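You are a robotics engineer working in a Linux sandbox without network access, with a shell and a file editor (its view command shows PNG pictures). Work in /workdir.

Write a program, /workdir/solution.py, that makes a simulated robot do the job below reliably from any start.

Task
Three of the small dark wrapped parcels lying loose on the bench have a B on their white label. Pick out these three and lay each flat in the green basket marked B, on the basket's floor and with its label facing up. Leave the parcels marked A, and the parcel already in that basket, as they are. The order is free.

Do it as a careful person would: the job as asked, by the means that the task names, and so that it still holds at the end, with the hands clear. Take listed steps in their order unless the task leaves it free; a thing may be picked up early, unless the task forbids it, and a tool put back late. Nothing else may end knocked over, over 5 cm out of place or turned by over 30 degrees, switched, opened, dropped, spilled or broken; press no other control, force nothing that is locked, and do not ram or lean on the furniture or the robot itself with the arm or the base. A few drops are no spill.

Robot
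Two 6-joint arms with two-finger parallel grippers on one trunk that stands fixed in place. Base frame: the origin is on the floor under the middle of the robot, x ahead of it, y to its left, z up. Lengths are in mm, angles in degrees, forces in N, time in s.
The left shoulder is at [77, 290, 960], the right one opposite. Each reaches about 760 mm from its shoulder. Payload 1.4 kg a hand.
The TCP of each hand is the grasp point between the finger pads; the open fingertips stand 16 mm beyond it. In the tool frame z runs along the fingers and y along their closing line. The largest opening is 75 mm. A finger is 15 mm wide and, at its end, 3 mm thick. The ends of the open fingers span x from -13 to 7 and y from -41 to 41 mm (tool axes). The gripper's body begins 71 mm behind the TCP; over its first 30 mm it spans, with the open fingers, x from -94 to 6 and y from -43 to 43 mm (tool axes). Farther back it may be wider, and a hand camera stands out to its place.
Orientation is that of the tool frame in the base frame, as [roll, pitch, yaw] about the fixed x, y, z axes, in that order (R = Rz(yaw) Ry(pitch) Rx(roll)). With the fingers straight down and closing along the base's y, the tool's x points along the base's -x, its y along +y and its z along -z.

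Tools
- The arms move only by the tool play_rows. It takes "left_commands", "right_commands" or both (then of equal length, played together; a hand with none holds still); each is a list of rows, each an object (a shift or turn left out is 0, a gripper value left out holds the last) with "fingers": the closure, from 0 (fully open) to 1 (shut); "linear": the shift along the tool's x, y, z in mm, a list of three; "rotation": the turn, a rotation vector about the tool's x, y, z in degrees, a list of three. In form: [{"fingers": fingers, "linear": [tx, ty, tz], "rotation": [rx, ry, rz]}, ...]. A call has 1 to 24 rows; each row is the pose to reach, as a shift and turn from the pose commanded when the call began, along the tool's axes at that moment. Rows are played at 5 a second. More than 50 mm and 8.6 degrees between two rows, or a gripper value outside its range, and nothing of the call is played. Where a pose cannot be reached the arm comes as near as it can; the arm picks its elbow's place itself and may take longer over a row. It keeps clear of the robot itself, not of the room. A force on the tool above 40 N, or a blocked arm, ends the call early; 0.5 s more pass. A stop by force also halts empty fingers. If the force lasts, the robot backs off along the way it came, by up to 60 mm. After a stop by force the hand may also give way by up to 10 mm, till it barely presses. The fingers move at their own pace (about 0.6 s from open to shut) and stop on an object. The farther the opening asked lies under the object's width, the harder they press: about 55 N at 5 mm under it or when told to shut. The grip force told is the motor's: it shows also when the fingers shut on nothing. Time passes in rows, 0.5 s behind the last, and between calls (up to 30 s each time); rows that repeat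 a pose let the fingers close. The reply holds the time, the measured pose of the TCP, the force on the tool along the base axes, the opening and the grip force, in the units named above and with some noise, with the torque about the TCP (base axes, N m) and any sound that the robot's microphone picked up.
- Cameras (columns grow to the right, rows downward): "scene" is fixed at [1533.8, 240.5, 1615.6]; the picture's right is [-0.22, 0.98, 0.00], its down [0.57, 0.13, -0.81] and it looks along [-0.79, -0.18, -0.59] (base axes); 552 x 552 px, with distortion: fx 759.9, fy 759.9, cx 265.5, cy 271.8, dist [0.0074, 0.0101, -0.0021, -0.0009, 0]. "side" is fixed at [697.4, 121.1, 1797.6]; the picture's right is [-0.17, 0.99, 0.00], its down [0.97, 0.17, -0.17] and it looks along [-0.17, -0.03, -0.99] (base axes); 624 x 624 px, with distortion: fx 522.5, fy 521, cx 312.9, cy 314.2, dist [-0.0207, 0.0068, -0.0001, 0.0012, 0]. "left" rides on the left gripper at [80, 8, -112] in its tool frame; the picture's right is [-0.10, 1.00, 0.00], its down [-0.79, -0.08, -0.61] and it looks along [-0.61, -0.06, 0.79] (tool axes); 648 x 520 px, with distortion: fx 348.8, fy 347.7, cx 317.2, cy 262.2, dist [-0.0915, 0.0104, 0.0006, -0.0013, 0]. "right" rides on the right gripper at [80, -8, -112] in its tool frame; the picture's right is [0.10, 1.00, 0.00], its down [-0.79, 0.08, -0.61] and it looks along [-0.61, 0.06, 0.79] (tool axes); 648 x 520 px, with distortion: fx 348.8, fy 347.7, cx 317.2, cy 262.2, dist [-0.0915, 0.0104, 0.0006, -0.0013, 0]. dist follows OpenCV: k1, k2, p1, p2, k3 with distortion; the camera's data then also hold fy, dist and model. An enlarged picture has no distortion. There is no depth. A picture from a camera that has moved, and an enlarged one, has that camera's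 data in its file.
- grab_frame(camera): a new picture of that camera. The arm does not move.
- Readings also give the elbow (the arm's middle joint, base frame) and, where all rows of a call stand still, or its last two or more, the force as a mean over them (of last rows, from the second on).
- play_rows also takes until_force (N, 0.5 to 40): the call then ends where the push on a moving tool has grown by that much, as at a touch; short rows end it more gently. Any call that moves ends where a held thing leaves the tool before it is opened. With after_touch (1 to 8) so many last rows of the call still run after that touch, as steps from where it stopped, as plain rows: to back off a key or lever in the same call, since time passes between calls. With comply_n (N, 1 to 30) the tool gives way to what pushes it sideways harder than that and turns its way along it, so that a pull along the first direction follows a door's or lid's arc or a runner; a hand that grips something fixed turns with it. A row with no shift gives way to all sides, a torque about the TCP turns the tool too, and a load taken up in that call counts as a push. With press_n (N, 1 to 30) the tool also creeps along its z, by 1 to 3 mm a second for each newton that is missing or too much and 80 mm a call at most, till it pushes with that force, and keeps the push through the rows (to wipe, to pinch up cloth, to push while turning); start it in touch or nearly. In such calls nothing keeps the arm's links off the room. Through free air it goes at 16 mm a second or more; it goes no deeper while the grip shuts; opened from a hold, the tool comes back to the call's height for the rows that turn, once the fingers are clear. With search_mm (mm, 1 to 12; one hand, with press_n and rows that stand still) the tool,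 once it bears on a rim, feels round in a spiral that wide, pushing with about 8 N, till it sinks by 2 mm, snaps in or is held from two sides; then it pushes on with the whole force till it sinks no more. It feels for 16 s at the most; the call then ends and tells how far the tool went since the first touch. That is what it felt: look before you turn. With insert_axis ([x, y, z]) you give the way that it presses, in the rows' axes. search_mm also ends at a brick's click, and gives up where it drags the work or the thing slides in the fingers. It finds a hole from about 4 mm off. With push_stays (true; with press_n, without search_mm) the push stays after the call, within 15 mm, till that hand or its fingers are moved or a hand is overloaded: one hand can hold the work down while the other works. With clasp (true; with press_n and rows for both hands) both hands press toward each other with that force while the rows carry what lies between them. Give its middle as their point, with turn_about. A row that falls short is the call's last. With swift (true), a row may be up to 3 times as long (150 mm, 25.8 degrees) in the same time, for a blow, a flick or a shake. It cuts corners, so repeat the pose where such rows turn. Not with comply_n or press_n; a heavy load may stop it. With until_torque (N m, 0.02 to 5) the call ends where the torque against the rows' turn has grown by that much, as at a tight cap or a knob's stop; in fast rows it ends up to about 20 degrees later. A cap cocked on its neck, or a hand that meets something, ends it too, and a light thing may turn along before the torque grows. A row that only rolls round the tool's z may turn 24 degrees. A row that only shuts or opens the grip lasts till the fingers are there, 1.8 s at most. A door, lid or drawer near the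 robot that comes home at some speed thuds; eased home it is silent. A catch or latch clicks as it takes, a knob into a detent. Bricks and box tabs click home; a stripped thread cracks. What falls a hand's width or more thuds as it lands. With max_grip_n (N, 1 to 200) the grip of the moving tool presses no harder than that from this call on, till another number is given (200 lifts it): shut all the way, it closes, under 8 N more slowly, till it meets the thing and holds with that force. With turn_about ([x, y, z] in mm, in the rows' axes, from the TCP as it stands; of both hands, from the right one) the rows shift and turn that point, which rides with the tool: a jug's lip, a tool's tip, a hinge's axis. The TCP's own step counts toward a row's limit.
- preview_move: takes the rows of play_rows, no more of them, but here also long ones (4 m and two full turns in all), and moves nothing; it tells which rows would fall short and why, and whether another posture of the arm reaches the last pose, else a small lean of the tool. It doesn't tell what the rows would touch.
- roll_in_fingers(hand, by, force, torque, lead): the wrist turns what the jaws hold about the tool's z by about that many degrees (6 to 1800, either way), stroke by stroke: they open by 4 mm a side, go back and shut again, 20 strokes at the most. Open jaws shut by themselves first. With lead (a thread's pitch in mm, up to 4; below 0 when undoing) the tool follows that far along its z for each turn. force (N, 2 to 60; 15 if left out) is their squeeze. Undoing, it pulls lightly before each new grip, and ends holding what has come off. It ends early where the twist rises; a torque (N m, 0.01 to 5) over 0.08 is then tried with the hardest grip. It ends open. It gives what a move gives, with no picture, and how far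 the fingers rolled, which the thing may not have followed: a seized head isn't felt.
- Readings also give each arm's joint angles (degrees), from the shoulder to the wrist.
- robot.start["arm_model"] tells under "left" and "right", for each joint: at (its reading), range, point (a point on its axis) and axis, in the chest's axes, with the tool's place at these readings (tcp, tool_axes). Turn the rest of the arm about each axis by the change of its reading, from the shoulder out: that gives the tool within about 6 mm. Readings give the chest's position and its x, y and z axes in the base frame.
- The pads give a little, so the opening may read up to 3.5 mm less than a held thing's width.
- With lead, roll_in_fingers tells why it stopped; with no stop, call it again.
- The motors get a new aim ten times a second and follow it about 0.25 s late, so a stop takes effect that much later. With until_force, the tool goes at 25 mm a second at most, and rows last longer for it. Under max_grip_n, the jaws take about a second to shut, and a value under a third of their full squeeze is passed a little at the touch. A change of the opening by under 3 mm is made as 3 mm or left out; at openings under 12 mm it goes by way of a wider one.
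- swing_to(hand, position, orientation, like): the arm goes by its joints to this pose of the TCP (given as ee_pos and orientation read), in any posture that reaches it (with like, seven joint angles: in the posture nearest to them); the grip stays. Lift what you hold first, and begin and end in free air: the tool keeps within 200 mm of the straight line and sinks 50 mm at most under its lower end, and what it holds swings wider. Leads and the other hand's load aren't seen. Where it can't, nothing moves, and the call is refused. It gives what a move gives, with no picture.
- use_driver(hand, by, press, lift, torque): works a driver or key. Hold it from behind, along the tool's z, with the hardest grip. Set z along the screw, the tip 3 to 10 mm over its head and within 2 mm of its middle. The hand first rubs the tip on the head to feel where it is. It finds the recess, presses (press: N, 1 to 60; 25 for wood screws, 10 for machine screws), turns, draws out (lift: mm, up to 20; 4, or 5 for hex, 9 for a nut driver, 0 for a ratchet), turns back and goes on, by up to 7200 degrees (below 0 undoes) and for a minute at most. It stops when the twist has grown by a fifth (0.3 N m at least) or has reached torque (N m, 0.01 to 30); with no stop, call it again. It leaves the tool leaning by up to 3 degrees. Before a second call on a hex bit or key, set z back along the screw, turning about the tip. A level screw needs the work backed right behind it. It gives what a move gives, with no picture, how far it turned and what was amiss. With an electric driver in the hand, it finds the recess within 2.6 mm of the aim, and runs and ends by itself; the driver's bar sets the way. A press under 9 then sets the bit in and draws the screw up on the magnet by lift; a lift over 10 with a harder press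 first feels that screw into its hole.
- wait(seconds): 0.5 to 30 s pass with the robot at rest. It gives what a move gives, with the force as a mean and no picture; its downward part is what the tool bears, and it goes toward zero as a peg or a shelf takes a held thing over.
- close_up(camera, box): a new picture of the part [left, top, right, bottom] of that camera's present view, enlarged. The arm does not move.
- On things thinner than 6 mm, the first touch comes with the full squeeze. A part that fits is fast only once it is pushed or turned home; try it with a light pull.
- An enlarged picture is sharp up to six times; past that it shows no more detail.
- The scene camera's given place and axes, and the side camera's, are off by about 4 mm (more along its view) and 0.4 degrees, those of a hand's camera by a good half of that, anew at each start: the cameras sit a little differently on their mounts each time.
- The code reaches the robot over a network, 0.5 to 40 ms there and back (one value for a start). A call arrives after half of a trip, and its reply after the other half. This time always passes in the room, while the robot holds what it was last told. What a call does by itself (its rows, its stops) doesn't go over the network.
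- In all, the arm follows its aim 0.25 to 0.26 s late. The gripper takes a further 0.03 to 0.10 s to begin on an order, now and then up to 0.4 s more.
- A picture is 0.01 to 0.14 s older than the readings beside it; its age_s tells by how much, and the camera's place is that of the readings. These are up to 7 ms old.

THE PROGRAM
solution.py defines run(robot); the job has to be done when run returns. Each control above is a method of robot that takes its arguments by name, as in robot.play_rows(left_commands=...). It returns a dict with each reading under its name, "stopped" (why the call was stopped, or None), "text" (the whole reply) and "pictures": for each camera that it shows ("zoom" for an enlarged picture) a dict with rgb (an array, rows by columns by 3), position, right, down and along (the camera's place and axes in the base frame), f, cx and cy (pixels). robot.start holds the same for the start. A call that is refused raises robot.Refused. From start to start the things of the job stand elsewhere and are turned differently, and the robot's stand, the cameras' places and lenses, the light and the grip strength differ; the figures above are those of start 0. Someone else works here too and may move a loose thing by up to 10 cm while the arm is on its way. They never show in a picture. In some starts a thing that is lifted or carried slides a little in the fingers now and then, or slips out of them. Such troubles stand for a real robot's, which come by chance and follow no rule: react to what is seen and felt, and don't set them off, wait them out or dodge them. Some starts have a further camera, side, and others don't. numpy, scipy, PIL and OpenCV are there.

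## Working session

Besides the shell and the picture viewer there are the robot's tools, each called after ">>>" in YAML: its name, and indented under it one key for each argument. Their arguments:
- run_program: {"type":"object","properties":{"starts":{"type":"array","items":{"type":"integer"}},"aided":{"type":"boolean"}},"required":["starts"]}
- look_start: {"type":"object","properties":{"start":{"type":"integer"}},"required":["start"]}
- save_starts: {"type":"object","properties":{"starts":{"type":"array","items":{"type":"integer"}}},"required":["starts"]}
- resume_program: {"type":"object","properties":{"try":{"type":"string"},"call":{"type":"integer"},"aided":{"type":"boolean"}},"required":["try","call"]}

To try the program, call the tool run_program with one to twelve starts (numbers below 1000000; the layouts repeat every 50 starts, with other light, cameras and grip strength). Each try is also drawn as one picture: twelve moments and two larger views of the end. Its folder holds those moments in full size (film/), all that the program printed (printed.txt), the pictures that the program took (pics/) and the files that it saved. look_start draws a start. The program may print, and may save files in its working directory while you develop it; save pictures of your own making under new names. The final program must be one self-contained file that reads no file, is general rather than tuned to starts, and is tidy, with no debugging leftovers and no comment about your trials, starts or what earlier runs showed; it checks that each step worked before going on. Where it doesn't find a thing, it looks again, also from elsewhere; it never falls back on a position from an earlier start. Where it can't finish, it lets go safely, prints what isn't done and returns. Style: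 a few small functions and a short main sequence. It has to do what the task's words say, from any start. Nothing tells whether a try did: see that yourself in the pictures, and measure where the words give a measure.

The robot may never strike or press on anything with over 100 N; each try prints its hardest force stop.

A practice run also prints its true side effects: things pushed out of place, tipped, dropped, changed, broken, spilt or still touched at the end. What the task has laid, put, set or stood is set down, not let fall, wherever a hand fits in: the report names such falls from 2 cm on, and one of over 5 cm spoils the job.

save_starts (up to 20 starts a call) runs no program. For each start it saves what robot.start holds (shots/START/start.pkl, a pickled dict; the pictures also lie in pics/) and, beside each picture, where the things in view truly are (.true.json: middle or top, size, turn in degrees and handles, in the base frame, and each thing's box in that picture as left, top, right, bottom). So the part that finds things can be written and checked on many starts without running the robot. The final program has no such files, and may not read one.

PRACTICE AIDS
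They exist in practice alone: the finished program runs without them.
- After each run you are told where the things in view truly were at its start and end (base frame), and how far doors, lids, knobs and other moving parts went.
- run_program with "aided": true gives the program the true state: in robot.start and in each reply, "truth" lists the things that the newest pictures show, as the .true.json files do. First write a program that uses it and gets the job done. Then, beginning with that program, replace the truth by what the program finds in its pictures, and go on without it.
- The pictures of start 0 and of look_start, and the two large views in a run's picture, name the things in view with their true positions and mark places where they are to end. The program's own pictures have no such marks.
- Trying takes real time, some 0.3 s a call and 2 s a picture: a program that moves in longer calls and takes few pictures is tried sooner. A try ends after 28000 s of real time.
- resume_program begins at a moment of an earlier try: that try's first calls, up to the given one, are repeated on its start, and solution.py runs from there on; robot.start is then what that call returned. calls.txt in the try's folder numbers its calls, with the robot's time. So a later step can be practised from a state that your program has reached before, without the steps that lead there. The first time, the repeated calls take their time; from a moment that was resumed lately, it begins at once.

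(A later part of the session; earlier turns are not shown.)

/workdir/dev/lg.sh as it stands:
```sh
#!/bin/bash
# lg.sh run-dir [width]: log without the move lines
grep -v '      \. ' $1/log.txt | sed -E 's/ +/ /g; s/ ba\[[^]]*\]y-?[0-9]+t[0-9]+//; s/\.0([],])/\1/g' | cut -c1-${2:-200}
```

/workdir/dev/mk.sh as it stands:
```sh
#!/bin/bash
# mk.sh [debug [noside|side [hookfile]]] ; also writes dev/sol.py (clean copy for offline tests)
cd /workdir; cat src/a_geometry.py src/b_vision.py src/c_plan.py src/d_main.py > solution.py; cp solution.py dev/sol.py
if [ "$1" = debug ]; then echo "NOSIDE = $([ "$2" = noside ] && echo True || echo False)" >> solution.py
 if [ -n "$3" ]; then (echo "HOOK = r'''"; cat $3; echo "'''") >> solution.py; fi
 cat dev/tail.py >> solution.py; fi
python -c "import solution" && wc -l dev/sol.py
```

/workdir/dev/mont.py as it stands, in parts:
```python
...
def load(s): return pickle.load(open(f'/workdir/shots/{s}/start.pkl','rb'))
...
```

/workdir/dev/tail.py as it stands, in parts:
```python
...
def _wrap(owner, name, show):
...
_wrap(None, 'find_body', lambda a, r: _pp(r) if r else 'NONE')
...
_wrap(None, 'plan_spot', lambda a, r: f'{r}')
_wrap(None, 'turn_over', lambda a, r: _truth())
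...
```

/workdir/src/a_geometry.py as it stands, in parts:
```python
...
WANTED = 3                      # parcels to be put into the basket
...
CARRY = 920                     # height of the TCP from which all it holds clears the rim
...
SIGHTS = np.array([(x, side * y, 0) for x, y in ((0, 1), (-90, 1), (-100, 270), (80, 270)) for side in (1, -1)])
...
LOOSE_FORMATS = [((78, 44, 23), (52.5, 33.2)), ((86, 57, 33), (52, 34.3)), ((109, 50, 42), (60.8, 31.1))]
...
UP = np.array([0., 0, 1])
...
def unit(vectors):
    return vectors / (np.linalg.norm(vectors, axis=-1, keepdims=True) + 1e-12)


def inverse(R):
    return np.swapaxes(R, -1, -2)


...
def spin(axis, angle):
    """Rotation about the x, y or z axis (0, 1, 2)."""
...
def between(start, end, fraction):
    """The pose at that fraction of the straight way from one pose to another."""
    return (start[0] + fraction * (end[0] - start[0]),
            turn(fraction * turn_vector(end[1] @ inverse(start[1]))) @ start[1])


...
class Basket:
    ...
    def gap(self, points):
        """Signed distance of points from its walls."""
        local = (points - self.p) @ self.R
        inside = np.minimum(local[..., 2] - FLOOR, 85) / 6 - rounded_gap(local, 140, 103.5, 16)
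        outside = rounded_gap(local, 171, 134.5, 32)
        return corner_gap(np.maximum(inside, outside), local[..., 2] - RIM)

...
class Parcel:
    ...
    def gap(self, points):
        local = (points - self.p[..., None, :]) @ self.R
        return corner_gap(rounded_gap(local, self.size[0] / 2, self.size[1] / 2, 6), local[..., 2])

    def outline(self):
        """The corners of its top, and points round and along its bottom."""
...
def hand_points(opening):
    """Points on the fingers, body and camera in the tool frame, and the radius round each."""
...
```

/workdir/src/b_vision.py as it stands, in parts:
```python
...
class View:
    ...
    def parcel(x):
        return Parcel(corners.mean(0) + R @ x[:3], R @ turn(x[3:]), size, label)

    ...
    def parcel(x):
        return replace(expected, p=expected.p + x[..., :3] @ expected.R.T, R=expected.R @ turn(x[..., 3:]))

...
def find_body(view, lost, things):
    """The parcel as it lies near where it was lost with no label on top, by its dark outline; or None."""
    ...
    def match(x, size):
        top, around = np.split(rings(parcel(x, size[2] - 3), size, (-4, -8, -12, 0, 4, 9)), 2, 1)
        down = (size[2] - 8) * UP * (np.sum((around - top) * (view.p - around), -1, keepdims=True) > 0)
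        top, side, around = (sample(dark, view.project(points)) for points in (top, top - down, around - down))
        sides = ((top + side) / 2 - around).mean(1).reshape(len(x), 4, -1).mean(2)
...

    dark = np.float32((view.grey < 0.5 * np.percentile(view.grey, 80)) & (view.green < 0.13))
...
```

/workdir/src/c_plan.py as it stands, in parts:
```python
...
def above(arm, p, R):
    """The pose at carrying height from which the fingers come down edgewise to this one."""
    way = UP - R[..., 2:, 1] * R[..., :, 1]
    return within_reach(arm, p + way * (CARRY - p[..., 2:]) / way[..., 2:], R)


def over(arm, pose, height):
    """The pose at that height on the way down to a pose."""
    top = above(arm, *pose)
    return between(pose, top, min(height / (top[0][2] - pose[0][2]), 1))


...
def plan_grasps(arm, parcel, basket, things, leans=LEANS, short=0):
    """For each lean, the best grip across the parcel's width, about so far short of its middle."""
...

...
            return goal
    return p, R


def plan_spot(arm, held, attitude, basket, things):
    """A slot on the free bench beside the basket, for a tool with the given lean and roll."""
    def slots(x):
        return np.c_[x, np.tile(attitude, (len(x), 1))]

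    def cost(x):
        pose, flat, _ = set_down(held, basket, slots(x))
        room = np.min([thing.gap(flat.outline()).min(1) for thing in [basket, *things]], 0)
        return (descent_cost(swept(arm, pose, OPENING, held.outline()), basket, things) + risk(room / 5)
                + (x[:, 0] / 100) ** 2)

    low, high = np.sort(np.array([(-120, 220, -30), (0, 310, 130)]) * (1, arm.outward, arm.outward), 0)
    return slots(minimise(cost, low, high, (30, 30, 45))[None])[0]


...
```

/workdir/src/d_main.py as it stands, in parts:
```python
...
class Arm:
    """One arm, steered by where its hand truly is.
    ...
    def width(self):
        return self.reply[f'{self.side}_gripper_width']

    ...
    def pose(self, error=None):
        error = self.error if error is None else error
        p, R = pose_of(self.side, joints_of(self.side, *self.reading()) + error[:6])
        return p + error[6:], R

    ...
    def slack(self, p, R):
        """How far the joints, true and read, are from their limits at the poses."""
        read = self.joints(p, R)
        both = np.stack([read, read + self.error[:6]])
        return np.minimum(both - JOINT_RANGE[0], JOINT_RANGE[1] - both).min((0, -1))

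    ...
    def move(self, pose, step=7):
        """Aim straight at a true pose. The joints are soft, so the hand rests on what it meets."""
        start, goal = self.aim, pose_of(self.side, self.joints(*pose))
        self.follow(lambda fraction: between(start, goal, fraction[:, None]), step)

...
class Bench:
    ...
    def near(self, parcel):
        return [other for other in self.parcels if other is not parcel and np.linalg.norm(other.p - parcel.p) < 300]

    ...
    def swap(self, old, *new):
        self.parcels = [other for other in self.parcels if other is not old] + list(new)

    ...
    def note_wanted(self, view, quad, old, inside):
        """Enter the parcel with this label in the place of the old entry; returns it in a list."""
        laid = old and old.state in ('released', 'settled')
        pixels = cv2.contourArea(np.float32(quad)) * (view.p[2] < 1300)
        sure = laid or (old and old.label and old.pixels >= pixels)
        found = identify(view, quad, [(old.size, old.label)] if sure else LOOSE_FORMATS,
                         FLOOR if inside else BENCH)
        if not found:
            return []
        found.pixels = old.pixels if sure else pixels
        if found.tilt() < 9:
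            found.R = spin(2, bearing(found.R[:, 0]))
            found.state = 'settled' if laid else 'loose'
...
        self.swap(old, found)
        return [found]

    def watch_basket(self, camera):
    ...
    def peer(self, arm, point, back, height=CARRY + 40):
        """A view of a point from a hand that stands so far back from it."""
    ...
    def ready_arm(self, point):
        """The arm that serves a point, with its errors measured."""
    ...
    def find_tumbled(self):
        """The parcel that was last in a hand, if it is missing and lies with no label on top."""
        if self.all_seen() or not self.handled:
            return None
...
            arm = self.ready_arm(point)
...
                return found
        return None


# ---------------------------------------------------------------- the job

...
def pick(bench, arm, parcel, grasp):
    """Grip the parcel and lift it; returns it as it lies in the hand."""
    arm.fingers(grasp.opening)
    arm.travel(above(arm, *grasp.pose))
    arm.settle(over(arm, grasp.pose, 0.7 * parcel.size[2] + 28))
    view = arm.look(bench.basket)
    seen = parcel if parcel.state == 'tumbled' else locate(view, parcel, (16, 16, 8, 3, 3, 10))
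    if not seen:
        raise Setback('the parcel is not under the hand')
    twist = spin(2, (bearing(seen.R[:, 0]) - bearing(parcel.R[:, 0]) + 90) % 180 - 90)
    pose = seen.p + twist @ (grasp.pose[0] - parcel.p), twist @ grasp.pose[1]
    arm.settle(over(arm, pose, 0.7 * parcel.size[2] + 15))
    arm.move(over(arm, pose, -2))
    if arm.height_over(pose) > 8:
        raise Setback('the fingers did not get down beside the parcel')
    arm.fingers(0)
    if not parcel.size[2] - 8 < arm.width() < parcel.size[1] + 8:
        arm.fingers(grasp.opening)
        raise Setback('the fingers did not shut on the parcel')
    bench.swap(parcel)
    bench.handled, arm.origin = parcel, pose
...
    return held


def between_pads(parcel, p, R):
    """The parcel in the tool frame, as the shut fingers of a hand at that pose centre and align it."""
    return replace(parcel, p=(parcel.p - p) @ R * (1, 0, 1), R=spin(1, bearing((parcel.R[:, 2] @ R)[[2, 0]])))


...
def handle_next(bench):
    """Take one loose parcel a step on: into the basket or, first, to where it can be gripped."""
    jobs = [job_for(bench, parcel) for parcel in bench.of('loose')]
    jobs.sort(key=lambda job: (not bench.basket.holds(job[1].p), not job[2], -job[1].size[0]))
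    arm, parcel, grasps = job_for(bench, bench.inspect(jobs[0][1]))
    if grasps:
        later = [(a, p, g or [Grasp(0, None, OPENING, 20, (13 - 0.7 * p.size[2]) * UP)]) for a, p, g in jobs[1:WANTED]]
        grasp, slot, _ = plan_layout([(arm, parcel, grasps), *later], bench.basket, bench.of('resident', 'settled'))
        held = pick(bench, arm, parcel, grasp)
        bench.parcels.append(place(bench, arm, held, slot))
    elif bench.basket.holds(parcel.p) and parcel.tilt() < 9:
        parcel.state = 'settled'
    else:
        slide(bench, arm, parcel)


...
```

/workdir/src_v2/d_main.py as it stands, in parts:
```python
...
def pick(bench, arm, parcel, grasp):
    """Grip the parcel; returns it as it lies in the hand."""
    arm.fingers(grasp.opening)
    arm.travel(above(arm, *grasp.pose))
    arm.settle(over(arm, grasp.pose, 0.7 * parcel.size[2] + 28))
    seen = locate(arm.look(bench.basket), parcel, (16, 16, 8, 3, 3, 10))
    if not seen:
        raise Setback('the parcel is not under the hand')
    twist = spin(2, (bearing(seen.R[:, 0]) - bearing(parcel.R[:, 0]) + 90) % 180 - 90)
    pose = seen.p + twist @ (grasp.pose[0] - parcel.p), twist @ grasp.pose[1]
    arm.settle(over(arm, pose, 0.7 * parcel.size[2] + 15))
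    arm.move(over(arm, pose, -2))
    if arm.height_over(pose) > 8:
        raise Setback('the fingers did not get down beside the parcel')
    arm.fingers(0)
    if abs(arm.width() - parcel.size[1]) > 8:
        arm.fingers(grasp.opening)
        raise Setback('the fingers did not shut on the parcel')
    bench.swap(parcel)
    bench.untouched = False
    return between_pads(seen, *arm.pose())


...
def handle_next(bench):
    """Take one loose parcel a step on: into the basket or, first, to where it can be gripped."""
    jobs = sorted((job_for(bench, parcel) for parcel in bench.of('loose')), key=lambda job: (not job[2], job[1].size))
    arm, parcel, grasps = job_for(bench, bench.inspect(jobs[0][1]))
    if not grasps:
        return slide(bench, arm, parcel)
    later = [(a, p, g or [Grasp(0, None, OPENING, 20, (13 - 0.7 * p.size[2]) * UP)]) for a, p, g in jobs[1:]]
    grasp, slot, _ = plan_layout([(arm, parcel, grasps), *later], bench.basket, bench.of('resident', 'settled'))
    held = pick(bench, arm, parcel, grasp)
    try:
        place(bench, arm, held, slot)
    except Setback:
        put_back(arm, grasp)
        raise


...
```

```bash
cd /workdir && python - <<'EOF'
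import pickle
S,L=pickle.load(open('runs/014_start16/log.pkl','rb')); prev=None
for i,(n,k,r) in enumerate(L):
    m=[(t['centre'],t['yaw']) for t in r.get('truth',[]) if 'mailer' in t['name'] and 'unsealed' in t['name']]
    if m and m!=prev: print(i+1,m,[t for t in r['truth'] if 'unsealed' in t['name']][0].get('size')); prev=m
EOF
dev/lg.sh runs/014_start16 200 | grep -v -E ' look | note |locate|survey' | cut -c1-170
```

```text
1 [([520.0, 518.0, 765.0], -90.0)] [151.0, 95.0, 30.0]
57 [([520.0, 520.0, 765.0], -95.0)] [151.0, 95.0, 30.0]
 19 27 plan_layout cost 4.5 grasp 0.3 [ 529.1 -298.2 779.7] [-43.8 5. 0. ] open 75.0 slot [ -1.6 -30. 87.2 5.1 -16.1] [7s]
 29 44 pick 8 [464, 260, 762]y78t0 9 [616, 287, 767]y89t0 11[542, -304, 771]y136t0 11[738, -425, 779]y-143t18 11[782, -464, 763]y-133t0 8 [842, -284, 761]y-56t0 8 [983, -
 33 52 check_hold was [ -9.3 0. -12.9] -175 now [ -9.3 -0. -13.7] -174 
 39 60 place [ 579.9 -102.7 782.8] <released 109 [578.5 -99.4 796. ] y87 t0> 8 [464, 260, 762]y78t0 9 [616, 287, 767]y89t0 11[596, -93, 775]y-94t0 8 [842, -284, 761]y-56t
 39 60 handle_next [64s]
 46 72 plan_layout cost 3.1 grasp 1.9 [603.3 297.5 778. ] [-91. 20. 10.] open 75.0 slot [-75. 31.5 -7.1 21.8 -1.9] 
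 55 87 pick 8 [464, 260, 762]y78t0 9 [618, 287, 767]y89t0 11[593, -93, 775]y-96t0 [16s]
 57 92 !! place the parcel slipped out 8 [464, 260, 762]y78t0 9 [620, 444, 767]y-95t0 11[593, -93, 775]y-96t0
 57 92 !! handle_next the parcel slipped out 8 [464, 260, 762]y78t0 9 [620, 444, 767]y-95t0 11[593, -93, 775]y-96t0
 86 142 plan_layout cost 3.2 grasp 2.0 [605. 444.9 779.9] [ 85.4 20. -10. ] open 75.0 slot [-75.1 42.1 -10.3 21.5 2.8] 
 94 156 pick 8 [464, 260, 762]y78t0 9 [620, 444, 767]y-95t0 11[593, -93, 775]y-96t0 [15s]
 98 164 check_hold was [-10.9 -0. -7.7] -160 now [-14.2 -0. 0.4] -162 
 104 172 place [493.6 -30.4 779.7] <released 86 [505. -27.4 787. ] y-10 t0> 8 [464, 260, 762]y78t0 9 [514, -32, 770]y170t0 11[593, -93, 775]y-96t0 8 [842, -284, 761]y-56t
 104 172 handle_next [45s]
 111 184 plan_layout cost 1.3 grasp 0.4 [447.3 258.3 773. ] [76.2 25. 0. ] open 70.0 slot [-84.5 -56.5 -10.2 31.4 -9.3] 
 120 198 pick 8 [463, 260, 762]y78t0 9 [514, -32, 770]y170t0 11[593, -93, 775]y-96t0 [15s]
 124 205 check_hold was [-7.2 -0. 1.3] -154 now [-9.5 0. 4. ] -159 
 131 214 place [ 483.2 -122.7 777.9] <released 78 [ 495.7 -125.9 777. ] y-9 t0> 8 [498, -129, 765]y-11t0 9 [514, -32, 770]y170t0 11[593, -93, 775]y-96t0 8 [842, -284, 761
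 131 214 handle_next [47s]
```

```bash
cd /workdir && grep -m3 -o 'others.*|' runs/014_start13/log.txt | tail -1; grep -o 'others.*|' runs/014_start13/log.txt | tail -2; python - <<'EOF'
def sub(path, old, new, n=1):
    s = open(path).read(); assert s.count(old) >= 1, (path, old); open(path, 'w').write(s.replace(old, new, n))
A, B, C, D = ('src/a_geometry.py', 'src/b_vision.py', 'src/c_plan.py', 'src/d_main.py')
sub(D,'''        self.swap(old, found)
        return [found]
''','''        self.parcels = [other for other in self.parcels if other.state in ('resident', 'other')
                        or found.gap(other.p[None] - 20 * UP) > 0]
        self.swap(old, found)
        return [found]
''')
sub(D,"for a, p, g in jobs[1:]]","for a, p, g in jobs[1:WANTED]]")
s=open(D).read()
a,b=s.index("        for point in [*self.handled.p"),s.index("# ---------------------------------------------------------------- the job")
s=s[:a]+'''        sights = [point for point in self.basket.p + SIGHTS if np.linalg.norm((point - self.handled.p)[:2]) < 280]
        for point in [*self.handled.p + np.outer((0, -70, 70), (1, 0, 0)), *sights]:
            arm = self.ready_arm(point)
            found = find_body(self.peer(arm, point, 70), replace(self.handled, p=point), self.parcels)
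            if found := found and find_body(self.peer(arm, found.p, 30, CARRY), found, self.parcels):
                return found
        return None


'''+s[b:]
open(D,'w').write(s)
sub(B,'''        return (sides.mean(1) + sides.min(1)) / 2 - (unit(view.p - parcel(x, 0).p)[:, 2] < 0.6)
''','''        middle = parcel(x, 0).p
        amid_others = np.any([thing.gap(middle) < 45 for thing in things if thing.state == 'other'], 0)
        return (sides.mean(1) + sides.min(1)) / 2 - (amid_others | (unit(view.p - middle)[:, 2] < 0.6))
''')
sub(C,'''def plan_spot(''','''def plan_lift(arm, start, held, basket, things):
    """Where to raise a load to: away from the bench's front edge, as far as there is room."""
    hand, radii = hand_points(arm.width())
    points, radii = np.vstack([hand, held.outline()]), np.r_[radii, 0 * held.outline()[:, 0]]
    p, R = above(arm, *start)
    for inward, aside in product(np.arange(basket.p[0] - 80 - p[0], 0, -20), (0, 20, 40)):
        goal = p + (inward, aside * arm.outward, 0), R
        way, axes = between(start, goal, np.linspace(0.2, 1, 7)[:, None])
        passed = way[:, None] + points @ inverse(axes)
        if min(arm.slack(*goal), *((thing.gap(passed) - radii).min() for thing in [basket, *things])) > 10:
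            return goal
    return p, R


def plan_spot(''')
sub(D,'''    """Grip the parcel; returns it as it lies in the hand."""''','''    """Grip the parcel and lift it; returns it as it lies in the hand."""''')
sub(D,'''    return between_pads(seen, *arm.pose())
''','''    held, clear = between_pads(seen, *arm.pose()), over(arm, arm.pose(), 40)
    top = plan_lift(arm, clear, held, bench.basket, bench.near(parcel))
    arm.move(clear)
    arm.move(top, 20)
    return held
''')
sub('dev/tail.py',"_wrap(None, 'plan_spot'","_wrap(None, 'plan_lift', lambda a, r: f'{r[0] - a[1][0]} x {r[0][0] - a[3].p[0]:.0f}')\n_wrap(None, 'plan_spot'")
EOF
dev/mk.sh debug
python - <<'EOF'
import sys,pickle; sys.path.insert(0,'/workdir/dev')
import numpy as np, sol as S, json, glob
np.set_printoptions(suppress=True,precision=0,linewidth=200)
class R: start=pickle.load(open('/workdir/shots/1/start.pkl','rb'))
arms={s:S.Arm(R,s) for s in S.SHOULDER}
for bx,by,x,y,yaw,k in((540,-70,384,121,-36,0),(590,-20,401,199,98,0),(540,-20,366,312,-155,0),(540,-20,371,-278,125,2),(590,-20,399,167,-28,0),(540,-20,421,-238,-85,2)):
    B=S.Basket(np.array([bx,by,0.]),np.eye(3)); size,label=S.LOOSE_FORMATS[k]; arm=arms['left' if y>by else 'right']
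    P=S.Parcel(np.array([x,y,750.+size[2]]),S.spin(2,yaw),size,label); g=min(S.plan_grasps(arm,P,B,[]),key=lambda g:g.cost)
    arm.width=lambda: size[1]
    c=S.over(arm,g.pose,40); t=S.plan_lift(arm,c,S.between_pads(P,*g.pose),B,[]); print(c[0],t[0]-c[0],t[0][0]-bx, P.gap(P.p[None]-20*S.UP))
EOF
```

```text
others [] |
others [(739, -424), (647, -497), (727, -425)] |
others [(727, -425), (716, -424), (658, -503)] |
1172 dev/sol.py
[370. 132. 812.] [ 90.   0. 108.] -80.0 [-20.]
[400. 206. 814.] [ 10.  -0. 106.] -180.0 [-20.]
[360. 309. 813.] [100.   0. 107.] -80.0 [-20.]
[ 367. -272.  819.] [ 93.   0. 101.] -80.0 [-20.]
[392. 171. 812.] [118.   0. 108.] -80.0 [-20.]
[ 422. -245.  819.] [ 38.  -0. 101.] -80.0 [-20.]
```

```bash
cd /workdir && sed -i 's/thing.gap(middle) < 45/thing.gap(middle) < 70/' src/b_vision.py && sed -i 's/, (0, 20, 40)):/, (0, 25, 50, 75)):/' src/c_plan.py && dev/mk.sh debug noside
```

```text
1172 dev/sol.py
```

>>> run_program:
  starts: [13,22,25,26,27,28,29,5,52,54,61,66]
  aided: true

```text
start 13: the program ran to its end; ended at 148 s after 98 calls; force stops 0; side effects: none; picture: runs/015_start13/film.png
truly, at the start (base frame, mm): 8 by 4 by 2 cm boxed parcel middle [384.0, 121.0, 762.0], turned -36.0 degrees; basket middle [540.0, -70.0, 800.0], turned -90.0 degrees; 9 by 6 by 3 cm bundled parcel middle [574.0, 173.0, 767.0], turned 25.0 degrees; 11 by 5 by 4 cm bundled parcel middle [395.0, -303.0, 771.0], turned 41.0 degrees; 13 by 7 by 5 cm bundled parcel middle [625.0, -34.0, 778.0], turned -90.0 degrees
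truly, at the end (base frame, mm): 8 by 4 by 2 cm boxed parcel middle [470.0, -106.0, 765.0], turned 2.0 degrees; basket middle [540.0, -70.0, 800.0], turned -90.0 degrees; 9 by 6 by 3 cm bundled parcel middle [463.0, -25.0, 770.0], turned -9.0 degrees; 11 by 5 by 4 cm bundled parcel middle [539.0, -98.0, 775.0], turned 85.0 degrees; unsealed soft mailer middle [470.0, 518.0, 765.0], turned -90.0 degrees; 13 by 6 by 4 cm bundled parcel middle [626.0, -491.0, 772.0], turned -62.0 degrees
truly, parts that move: parcel counter add key slides from 0 (shut) to 2 (open) mm: -0 at the start, -0 to -0 on the way, -0 at the end; parcel counter clear key slides from 0 (shut) to 2 (open) mm: -0 at the start, -0 to -0 on the way, -0 at the end; parcel scale tare button slides from 0 (shut) to 2 (open) mm: -0 at the start, -0 to -0 on the way, -0 at the end; label printer lid turns from 0 (shut) to 105 (open) degrees: -0 at the start, -0 to -0 on the way, -0 at the end; label printer power key slides from 0 (shut) to 2 (open) mm: -0 at the start, -0 to -0 on the way, -0 at the end
All parcels marked B lie flat and label up in the basket.

start 22: the program ran to its end; ended at 169 s after 113 calls; force stops 0; side effects: none; picture: runs/015_start22/film.png
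truly, at the start (base frame, mm): 8 by 4 by 2 cm boxed parcel middle [364.0, 210.0, 762.0], turned 141.0 degrees; basket middle [540.0, -20.0, 800.0], turned -90.0 degrees; 9 by 6 by 3 cm bundled parcel middle [623.0, 286.0, 767.0], turned -158.0 degrees; 11 by 5 by 4 cm bundled parcel middle [513.0, -213.0, 771.0], turned -161.0 degrees; 13 by 7 by 5 cm bundled parcel middle [625.0, 16.0, 778.0], turned -90.0 degrees
truly, at the end (base frame, mm): 8 by 4 by 2 cm boxed parcel middle [462.0, -71.0, 765.0], turned 169.0 degrees; basket middle [540.0, -20.0, 800.0], turned -90.0 degrees; 9 by 6 by 3 cm bundled parcel middle [464.0, 19.0, 770.0], turned 176.0 degrees; 11 by 5 by 4 cm bundled parcel middle [543.0, -44.0, 775.0], turned -95.0 degrees; unsealed soft mailer middle [470.0, 568.0, 765.0], turned -90.0 degrees; 13 by 6 by 4 cm bundled parcel middle [626.0, -441.0, 772.0], turned -62.0 degrees
truly, parts that move: parcel counter add key slides from 0 (shut) to 2 (open) mm: -0 at the start, -0 to -0 on the way, -0 at the end; parcel counter clear key slides from 0 (shut) to 2 (open) mm: -0 at the start, -0 to -0 on the way, -0 at the end; label printer print key slides from 0 (shut) to 2 (open) mm: -0 at the start, -0 to -0 on the way, -0 at the end; label printer lid turns from 0 (shut) to 105 (open) degrees: -0 at the start, -0 to -0 on the way, -0 at the end; parcel scale tare button slides from 0 (shut) to 2 (open) mm: -0 at the start, -0 to -0 on the way, -0 at the end; label printer power key slides from 0 (shut) to 2 (open) mm: -0 at the start, -0 to -0 on the way, -0 at the end
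Trying again: the parcel is not under the hand.
Trying again: a parcel is not where it was.
All parcels marked B lie flat and label up in the basket.

start 25: the program ran to its end; ended at 152 s after 101 calls; force stops 0; side effects: none; picture: runs/015_start25/film.png
truly, at the start (base frame, mm): 8 by 4 by 2 cm boxed parcel middle [348.0, 246.0, 762.0], turned -49.0 degrees; basket middle [540.0, -70.0, 800.0], turned -90.0 degrees; 9 by 6 by 3 cm bundled parcel middle [616.0, 218.0, 767.0], turned 95.0 degrees; 11 by 5 by 4 cm bundled parcel middle [430.0, -370.0, 771.0], turned 96.0 degrees; 13 by 7 by 5 cm bundled parcel middle [625.0, -34.0, 778.0], turned -90.0 degrees
truly, at the end (base frame, mm): 8 by 4 by 2 cm boxed parcel middle [466.0, -28.0, 765.0], turned 5.0 degrees; basket middle [540.0, -70.0, 800.0], turned -90.0 degrees; 9 by 6 by 3 cm bundled parcel middle [534.0, -23.0, 770.0], turned 94.0 degrees; 11 by 5 by 4 cm bundled parcel middle [480.0, -111.0, 775.0], turned -163.0 degrees; unsealed soft mailer middle [470.0, 518.0, 765.0], turned -90.0 degrees; 13 by 6 by 4 cm bundled parcel middle [626.0, -491.0, 772.0], turned -62.0 degrees
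truly, parts that move: parcel counter add key slides from 0 (shut) to 2 (open) mm: -0 at the start, -0 to -0 on the way, -0 at the end; parcel counter clear key slides from 0 (shut) to 2 (open) mm: -0 at the start, -0 to -0 on the way, -0 at the end; label printer print key slides from 0 (shut) to 2 (open) mm: -0 at the start, -0 to -0 on the way, -0 at the end; label printer lid turns from 0 (shut) to 105 (open) degrees: -0 at the start, -0 to -0 on the way, -0 at the end; label printer power key slides from 0 (shut) to 2 (open) mm: -0 at the start, -0 to -0 on the way, -0 at the end; parcel scale tare button slides from 0 (shut) to 2 (open) mm: -0 at the start, -0 to -0 on the way, -0 at the end
All parcels marked B lie flat and label up in the basket.

start 26: the program ran to its end; ended at 149 s after 93 calls; force stops 0; side effects: none; picture: runs/015_start26/film.png
truly, at the start (base frame, mm): 8 by 4 by 2 cm boxed parcel middle [446.0, 195.0, 762.0], turned 151.0 degrees; basket middle [540.0, -20.0, 800.0], turned -90.0 degrees; 9 by 6 by 3 cm bundled parcel middle [517.0, 316.0, 767.0], turned -54.0 degrees; 11 by 5 by 4 cm bundled parcel middle [508.0, -214.0, 771.0], turned 24.0 degrees; 13 by 7 by 5 cm bundled parcel middle [625.0, 16.0, 778.0], turned -90.0 degrees
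truly, at the end (base frame, mm): 8 by 4 by 2 cm boxed parcel middle [443.0, 29.0, 765.0], turned 87.0 degrees; basket middle [540.0, -20.0, 800.0], turned -90.0 degrees; 9 by 6 by 3 cm bundled parcel middle [457.0, -74.0, 770.0], turned -1.0 degrees; 11 by 5 by 4 cm bundled parcel middle [537.0, -38.0, 775.0], turned 99.0 degrees; unsealed soft mailer middle [470.0, 568.0, 765.0], turned -90.0 degrees; 13 by 6 by 4 cm bundled parcel middle [626.0, -441.0, 772.0], turned -62.0 degrees
truly, parts that move: parcel counter add key slides from 0 (shut) to 2 (open) mm: -0 at the start, -0 to -0 on the way, -0 at the end; parcel counter clear key slides from 0 (shut) to 2 (open) mm: -0 at the start, -0 to -0 on the way, -0 at the end; label printer power key slides from 0 (shut) to 2 (open) mm: -0 at the start, -0 to -0 on the way, -0 at the end; label printer lid turns from 0 (shut) to 105 (open) degrees: -0 at the start, -0 to -0 on the way, -0 at the end
All parcels marked B lie flat and label up in the basket.

start 27: the program ran to its end; ended at 156 s after 106 calls; force stops 0; side effects: none; picture: runs/015_start27/film.png
truly, at the start (base frame, mm): 8 by 4 by 2 cm boxed parcel middle [362.0, 240.0, 762.0], turned -27.0 degrees; basket middle [540.0, -20.0, 800.0], turned -90.0 degrees; 9 by 6 by 3 cm bundled parcel middle [672.0, 272.0, 767.0], turned -144.0 degrees; 11 by 5 by 4 cm bundled parcel middle [432.0, -377.0, 771.0], turned -134.0 degrees; 13 by 7 by 5 cm bundled parcel middle [625.0, 16.0, 778.0], turned -90.0 degrees
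truly, at the end (base frame, mm): 8 by 4 by 2 cm boxed parcel middle [459.0, -73.0, 765.0], turned -90.0 degrees; basket middle [540.0, -20.0, 800.0], turned -90.0 degrees; 9 by 6 by 3 cm bundled parcel middle [466.0, 13.0, 770.0], turned -180.0 degrees; 11 by 5 by 4 cm bundled parcel middle [544.0, -46.0, 775.0], turned -91.0 degrees; unsealed soft mailer middle [470.0, 568.0, 765.0], turned -90.0 degrees; 13 by 6 by 4 cm bundled parcel middle [626.0, -441.0, 772.0], turned -62.0 degrees
truly, parts that move: parcel counter add key slides from 0 (shut) to 2 (open) mm: -0 at the start, -0 to -0 on the way, -0 at the end; parcel counter clear key slides from 0 (shut) to 2 (open) mm: -0 at the start, -0 to -0 on the way, -0 at the end; label printer print key slides from 0 (shut) to 2 (open) mm: -0 at the start, -0 to -0 on the way, -0 at the end; label printer power key slides from 0 (shut) to 2 (open) mm: -0 at the start, -0 to -0 on the way, -0 at the end; label printer lid turns from 0 (shut) to 105 (open) degrees: -0 at the start, -0 to -0 on the way, -0 at the end; parcel scale tare button slides from 0 (shut) to 2 (open) mm: -0 at the start, -0 to -0 on the way, -0 at the end
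All parcels marked B lie flat and label up in the basket.

start 28: the program ran to its end; ended at 203 s after 131 calls; force stops 0; side effects: none; picture: runs/015_start28/film.png
truly, at the start (base frame, mm): 8 by 4 by 2 cm boxed parcel middle [496.0, 181.0, 762.0], turned 24.0 degrees; basket middle [540.0, -20.0, 800.0], turned -90.0 degrees; 9 by 6 by 3 cm bundled parcel middle [571.0, 318.0, 767.0], turned -160.0 degrees; 11 by 5 by 4 cm bundled parcel middle [552.0, -193.0, 771.0], turned 180.0 degrees; 13 by 7 by 5 cm bundled parcel middle [625.0, 16.0, 778.0], turned -90.0 degrees; unsealed soft mailer middle [470.0, 568.0, 765.0], turned -90.0 degrees; parcel counter add key middle [699.0, 374.0, 781.0], slid to -0.0 (shut 0.0, open 2.0)
truly, at the end (base frame, mm): 8 by 4 by 2 cm boxed parcel middle [458.0, 26.0, 765.0], turned -93.0 degrees; basket middle [540.0, -20.0, 800.0], turned -90.0 degrees; 9 by 6 by 3 cm bundled parcel middle [463.0, -69.0, 770.0], turned 165.0 degrees; 11 by 5 by 4 cm bundled parcel middle [528.0, 6.0, 775.0], turned -97.0 degrees; unsealed soft mailer middle [470.0, 568.0, 765.0], turned -90.0 degrees; 13 by 6 by 4 cm bundled parcel middle [626.0, -441.0, 772.0], turned -62.0 degrees
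truly, parts that move: parcel counter add key slides from 0 (shut) to 2 (open) mm: -0 at the start, -0 to -0 on the way, -0 at the end; parcel counter clear key slides from 0 (shut) to 2 (open) mm: -0 at the start, -0 to -0 on the way, -0 at the end; label printer print key slides from 0 (shut) to 2 (open) mm: -0 at the start, -0 to -0 on the way, -0 at the end; label printer power key slides from 0 (shut) to 2 (open) mm: -0 at the start, -0 to -0 on the way, -0 at the end; label printer lid turns from 0 (shut) to 105 (open) degrees: -0 at the start, -0 to -0 on the way, -0 at the end; parcel scale tare button slides from 0 (shut) to 2 (open) mm: -0 at the start, -0 to -0 on the way, -0 at the end
Trying again: the parcel slipped out.
All parcels marked B lie flat and label up in the basket.

start 29: the program ran to its end; ended at 151 s after 95 calls; force stops 0; side effects: none; picture: runs/015_start29/film.png
truly, at the start (base frame, mm): 8 by 4 by 2 cm boxed parcel middle [404.0, 234.0, 762.0], turned 143.0 degrees; basket middle [540.0, -20.0, 800.0], turned -90.0 degrees; 9 by 6 by 3 cm bundled parcel middle [594.0, 206.0, 767.0], turned 101.0 degrees; 11 by 5 by 4 cm bundled parcel middle [478.0, -229.0, 771.0], turned -150.0 degrees; 13 by 7 by 5 cm bundled parcel middle [625.0, 16.0, 778.0], turned -90.0 degrees
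truly, at the end (base frame, mm): 8 by 4 by 2 cm boxed parcel middle [456.0, -83.0, 765.0], turned 84.0 degrees; basket middle [540.0, -20.0, 800.0], turned -90.0 degrees; 9 by 6 by 3 cm bundled parcel middle [467.0, 12.0, 770.0], turned 173.0 degrees; 11 by 5 by 4 cm bundled parcel middle [540.0, -54.0, 775.0], turned -90.0 degrees; unsealed soft mailer middle [470.0, 568.0, 765.0], turned -90.0 degrees; 13 by 6 by 4 cm bundled parcel middle [626.0, -441.0, 772.0], turned -62.0 degrees
truly, parts that move: parcel counter add key slides from 0 (shut) to 2 (open) mm: -0 at the start, -0 to -0 on the way, -0 at the end; parcel counter clear key slides from 0 (shut) to 2 (open) mm: -0 at the start, -0 to -0 on the way, -0 at the end; label printer print key slides from 0 (shut) to 2 (open) mm: -0 at the start, -0 to -0 on the way, -0 at the end; parcel scale tare button slides from 0 (shut) to 2 (open) mm: -0 at the start, -0 to -0 on the way, -0 at the end; label printer lid turns from 0 (shut) to 105 (open) degrees: -0 at the start, -0 to -0 on the way, -0 at the end
All parcels marked B lie flat and label up in the basket.

start 5: the program ran to its end; ended at 159 s after 102 calls; force stops 0; side effects: none; picture: runs/015_start5/film.png
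truly, at the start (base frame, mm): 8 by 4 by 2 cm boxed parcel middle [368.0, 265.0, 762.0], turned 82.0 degrees; basket middle [540.0, -70.0, 800.0], turned -90.0 degrees; 9 by 6 by 3 cm bundled parcel middle [652.0, 173.0, 767.0], turned -15.0 degrees; 11 by 5 by 4 cm bundled parcel middle [490.0, -362.0, 771.0], turned 45.0 degrees; 13 by 7 by 5 cm bundled parcel middle [625.0, -34.0, 778.0], turned -90.0 degrees; 10 by 3 by 7 cm boxed parcel middle [665.0, -363.0, 783.0], turned -160.0 degrees
truly, at the end (base frame, mm): 8 by 4 by 2 cm boxed parcel middle [463.0, -34.0, 765.0], turned -77.0 degrees; basket middle [540.0, -70.0, 800.0], turned -90.0 degrees; 9 by 6 by 3 cm bundled parcel middle [465.0, -114.0, 770.0], turned 0.0 degrees; 11 by 5 by 4 cm bundled parcel middle [540.0, -106.0, 775.0], turned 91.0 degrees; unsealed soft mailer middle [470.0, 518.0, 765.0], turned -90.0 degrees; 13 by 6 by 4 cm bundled parcel middle [626.0, -491.0, 772.0], turned -62.0 degrees
truly, parts that move: parcel counter add key slides from 0 (shut) to 2 (open) mm: -0 at the start, -0 to -0 on the way, -0 at the end; parcel counter clear key slides from 0 (shut) to 2 (open) mm: -0 at the start, -0 to -0 on the way, -0 at the end; parcel scale tare button slides from 0 (shut) to 2 (open) mm: -0 at the start, -0 to -0 on the way, -0 at the end; label printer lid turns from 0 (shut) to 105 (open) degrees: -0 at the start, -0 to -0 on the way, -0 at the end; bag sealer time dial turns from -60 (shut) to 60 (open) degrees: -60 at the start, -60 to -60 on the way, -60 at the end; label printer power key slides from 0 (shut) to 2 (open) mm: -0 at the start, -0 to -0 on the way, -0 at the end; label printer print key slides from 0 (shut) to 2 (open) mm: -0 at the start, -0 to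 -0 on the way, -0 at the end
All parcels marked B lie flat and label up in the basket.

start 52: the program ran to its end; ended at 169 s after 115 calls; force stops 0; side effects: none; picture: runs/015_start52/film.png
truly, at the start (base frame, mm): 8 by 4 by 2 cm boxed parcel middle [444.0, 211.0, 762.0], turned -153.0 degrees; basket middle [540.0, -20.0, 800.0], turned -90.0 degrees; 9 by 6 by 3 cm bundled parcel middle [505.0, 330.0, 767.0], turned 114.0 degrees; 11 by 5 by 4 cm bundled parcel middle [452.0, -324.0, 771.0], turned 155.0 degrees; unsealed soft mailer middle [470.0, 568.0, 765.0], turned -90.0 degrees; 13 by 7 by 5 cm bundled parcel middle [625.0, 16.0, 778.0], turned -90.0 degrees
truly, at the end (base frame, mm): 8 by 4 by 2 cm boxed parcel middle [453.0, -88.0, 765.0], turned 173.0 degrees; basket middle [540.0, -20.0, 800.0], turned -90.0 degrees; 9 by 6 by 3 cm bundled parcel middle [463.0, 25.0, 770.0], turned 89.0 degrees; 11 by 5 by 4 cm bundled parcel middle [540.0, -48.0, 775.0], turned -101.0 degrees; unsealed soft mailer middle [470.0, 568.0, 765.0], turned -90.0 degrees; 13 by 6 by 4 cm bundled parcel middle [626.0, -441.0, 772.0], turned -62.0 degrees
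truly, parts that move: parcel counter add key slides from 0 (shut) to 2 (open) mm: -0 at the start, -0 to -0 on the way, -0 at the end; parcel counter clear key slides from 0 (shut) to 2 (open) mm: -0 at the start, -0 to -0 on the way, -0 at the end; label printer print key slides from 0 (shut) to 2 (open) mm: -0 at the start, -0 to -0 on the way, -0 at the end; label printer power key slides from 0 (shut) to 2 (open) mm: -0 at the start, -0 to -0 on the way, -0 at the end; label printer lid turns from 0 (shut) to 105 (open) degrees: -0 at the start, -0 to -0 on the way, -0 at the end
Trying again: the parcel is not under the hand.
Trying again: a parcel is not where it was.
All parcels marked B lie flat and label up in the basket.

start 54: the program ran to its end; ended at 151 s after 96 calls; force stops 0; side effects: none; picture: runs/015_start54/film.png
truly, at the start (base frame, mm): 8 by 4 by 2 cm boxed parcel middle [454.0, 366.0, 762.0], turned 95.0 degrees; basket middle [640.0, 30.0, 800.0], turned -90.0 degrees; 9 by 6 by 3 cm bundled parcel middle [596.0, 258.0, 767.0], turned -154.0 degrees; 11 by 5 by 4 cm bundled parcel middle [487.0, -190.0, 771.0], turned 76.0 degrees; unsealed soft mailer middle [570.0, 618.0, 765.0], turned -90.0 degrees
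truly, at the end (base frame, mm): 8 by 4 by 2 cm boxed parcel middle [554.0, 47.0, 765.0], turned 5.0 degrees; basket middle [640.0, 30.0, 800.0], turned -90.0 degrees; 9 by 6 by 3 cm bundled parcel middle [629.0, 72.0, 770.0], turned 93.0 degrees; 11 by 5 by 4 cm bundled parcel middle [558.0, -16.0, 775.0], turned -1.0 degrees; unsealed soft mailer middle [570.0, 618.0, 765.0], turned -90.0 degrees
truly, parts that move: parcel counter add key slides from 0 (shut) to 2 (open) mm: -0 at the start, -0 to -0 on the way, -0 at the end; parcel counter clear key slides from 0 (shut) to 2 (open) mm: -0 at the start, -0 to -0 on the way, -0 at the end; label printer print key slides from 0 (shut) to 2 (open) mm: -0 at the start, -0 to -0 on the way, -0 at the end; label printer power key slides from 0 (shut) to 2 (open) mm: -0 at the start, -0 to -0 on the way, -0 at the end
All parcels marked B lie flat and label up in the basket.

start 61: the program ran to its end; ended at 152 s after 101 calls; force stops 0; side effects: none; picture: runs/015_start61/film.png
truly, at the start (base frame, mm): 8 by 4 by 2 cm boxed parcel middle [527.0, 122.0, 762.0], turned -96.0 degrees; basket middle [640.0, -70.0, 800.0], turned -90.0 degrees; 9 by 6 by 3 cm bundled parcel middle [628.0, 281.0, 767.0], turned 107.0 degrees; 11 by 5 by 4 cm bundled parcel middle [521.0, -291.0, 771.0], turned 90.0 degrees; unsealed soft mailer middle [570.0, 518.0, 765.0], turned -90.0 degrees
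truly, at the end (base frame, mm): 8 by 4 by 2 cm boxed parcel middle [598.0, -27.0, 765.0], turned -99.0 degrees; basket middle [640.0, -70.0, 800.0], turned -90.0 degrees; 9 by 6 by 3 cm bundled parcel middle [574.0, -106.0, 770.0], turned -179.0 degrees; 11 by 5 by 4 cm bundled parcel middle [646.0, -96.0, 775.0], turned 90.0 degrees; unsealed soft mailer middle [570.0, 518.0, 765.0], turned -90.0 degrees
truly, parts that move: parcel counter add key slides from 0 (shut) to 2 (open) mm: -0 at the start, -0 to -0 on the way, -0 at the end; parcel counter clear key slides from 0 (shut) to 2 (open) mm: -0 at the start, -0 to -0 on the way, -0 at the end; label printer print key slides from 0 (shut) to 2 (open) mm: -0 at the start, -0 to -0 on the way, -0 at the end; label printer power key slides from 0 (shut) to 2 (open) mm: -0 at the start, -0 to -0 on the way, -0 at the end; label printer lid turns from 0 (shut) to 105 (open) degrees: -0 at the start, -0 to -0 on the way, -0 at the end
All parcels marked B lie flat and label up in the basket.

start 66: the program ran to its end; ended at 186 s after 125 calls; force stops 0; side effects: none; picture: runs/015_start66/film.png
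truly, at the start (base frame, mm): 8 by 4 by 2 cm boxed parcel middle [464.0, 260.0, 762.0], turned 78.0 degrees; basket middle [590.0, -70.0, 800.0], turned -90.0 degrees; 9 by 6 by 3 cm bundled parcel middle [616.0, 287.0, 767.0], turned 89.0 degrees; 11 by 5 by 4 cm bundled parcel middle [544.0, -302.0, 771.0], turned 136.0 degrees; unsealed soft mailer middle [520.0, 518.0, 765.0], turned -90.0 degrees; 13 by 7 by 5 cm bundled parcel middle [675.0, -34.0, 778.0], turned -90.0 degrees
truly, at the end (base frame, mm): 8 by 4 by 2 cm boxed parcel middle [508.0, -131.0, 765.0], turned 178.0 degrees; basket middle [590.0, -70.0, 800.0], turned -90.0 degrees; 9 by 6 by 3 cm bundled parcel middle [509.0, -25.0, 770.0], turned 169.0 degrees; 11 by 5 by 4 cm bundled parcel middle [584.0, -68.0, 775.0], turned -92.0 degrees; unsealed soft mailer middle [520.0, 518.0, 765.0], turned -90.0 degrees
truly, parts that move: parcel counter add key slides from 0 (shut) to 2 (open) mm: -0 at the start, -0 to -0 on the way, -0 at the end; parcel counter clear key slides from 0 (shut) to 2 (open) mm: -0 at the start, -0 to -0 on the way, -0 at the end; label printer print key slides from 0 (shut) to 2 (open) mm: -0 at the start, -0 to -0 on the way, -0 at the end; label printer power key slides from 0 (shut) to 2 (open) mm: -0 at the start, -0 to -0 on the way, -0 at the end; label printer lid turns from 0 (shut) to 105 (open) degrees: -0 at the start, -0 to -0 on the way, -0 at the end; top pedestal drawer slides from 0 (shut) to 455 (open) mm: 0 at the start, 0 to 0 on the way, 0 at the end; parcel scale tare button slides from 0 (shut) to 2 (open) mm: -0 at the start, -0 to -0 on the way, -0 at the end
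Trying again: the parcel slipped out.
All parcels marked B lie flat and label up in the basket.
```

```bash
cd /workdir && ls && ls runs | tail -15 && cat dev/mk.sh && wc -l src/*.py
```

```text
dev
pics
runs
shots
solution.py
src
src_v1
src_v2
start0
view
014_start22
014_start23
014_start24
015_start13
015_start22
015_start25
015_start26
015_start27
015_start28
015_start29
015_start5
015_start52
015_start54
015_start61
015_start66
#!/bin/bash
# mk.sh [debug [noside|side [hookfile]]] ; also writes dev/sol.py (clean copy for offline tests)
cd /workdir; cat src/a_geometry.py src/b_vision.py src/c_plan.py src/d_main.py > solution.py; cp solution.py dev/sol.py
if [ "$1" = debug ]; then echo "NOSIDE = $([ "$2" = noside ] && echo True || echo False)" >> solution.py
 if [ -n "$3" ]; then (echo "HOOK = r'''"; cat $3; echo "'''") >> solution.py; fi
 cat dev/tail.py >> solution.py; fi
python -c "import solution" && wc -l dev/sol.py
  202 src/a_geometry.py
  305 src/b_vision.py
  214 src/c_plan.py
  451 src/d_main.py
 1172 total
```

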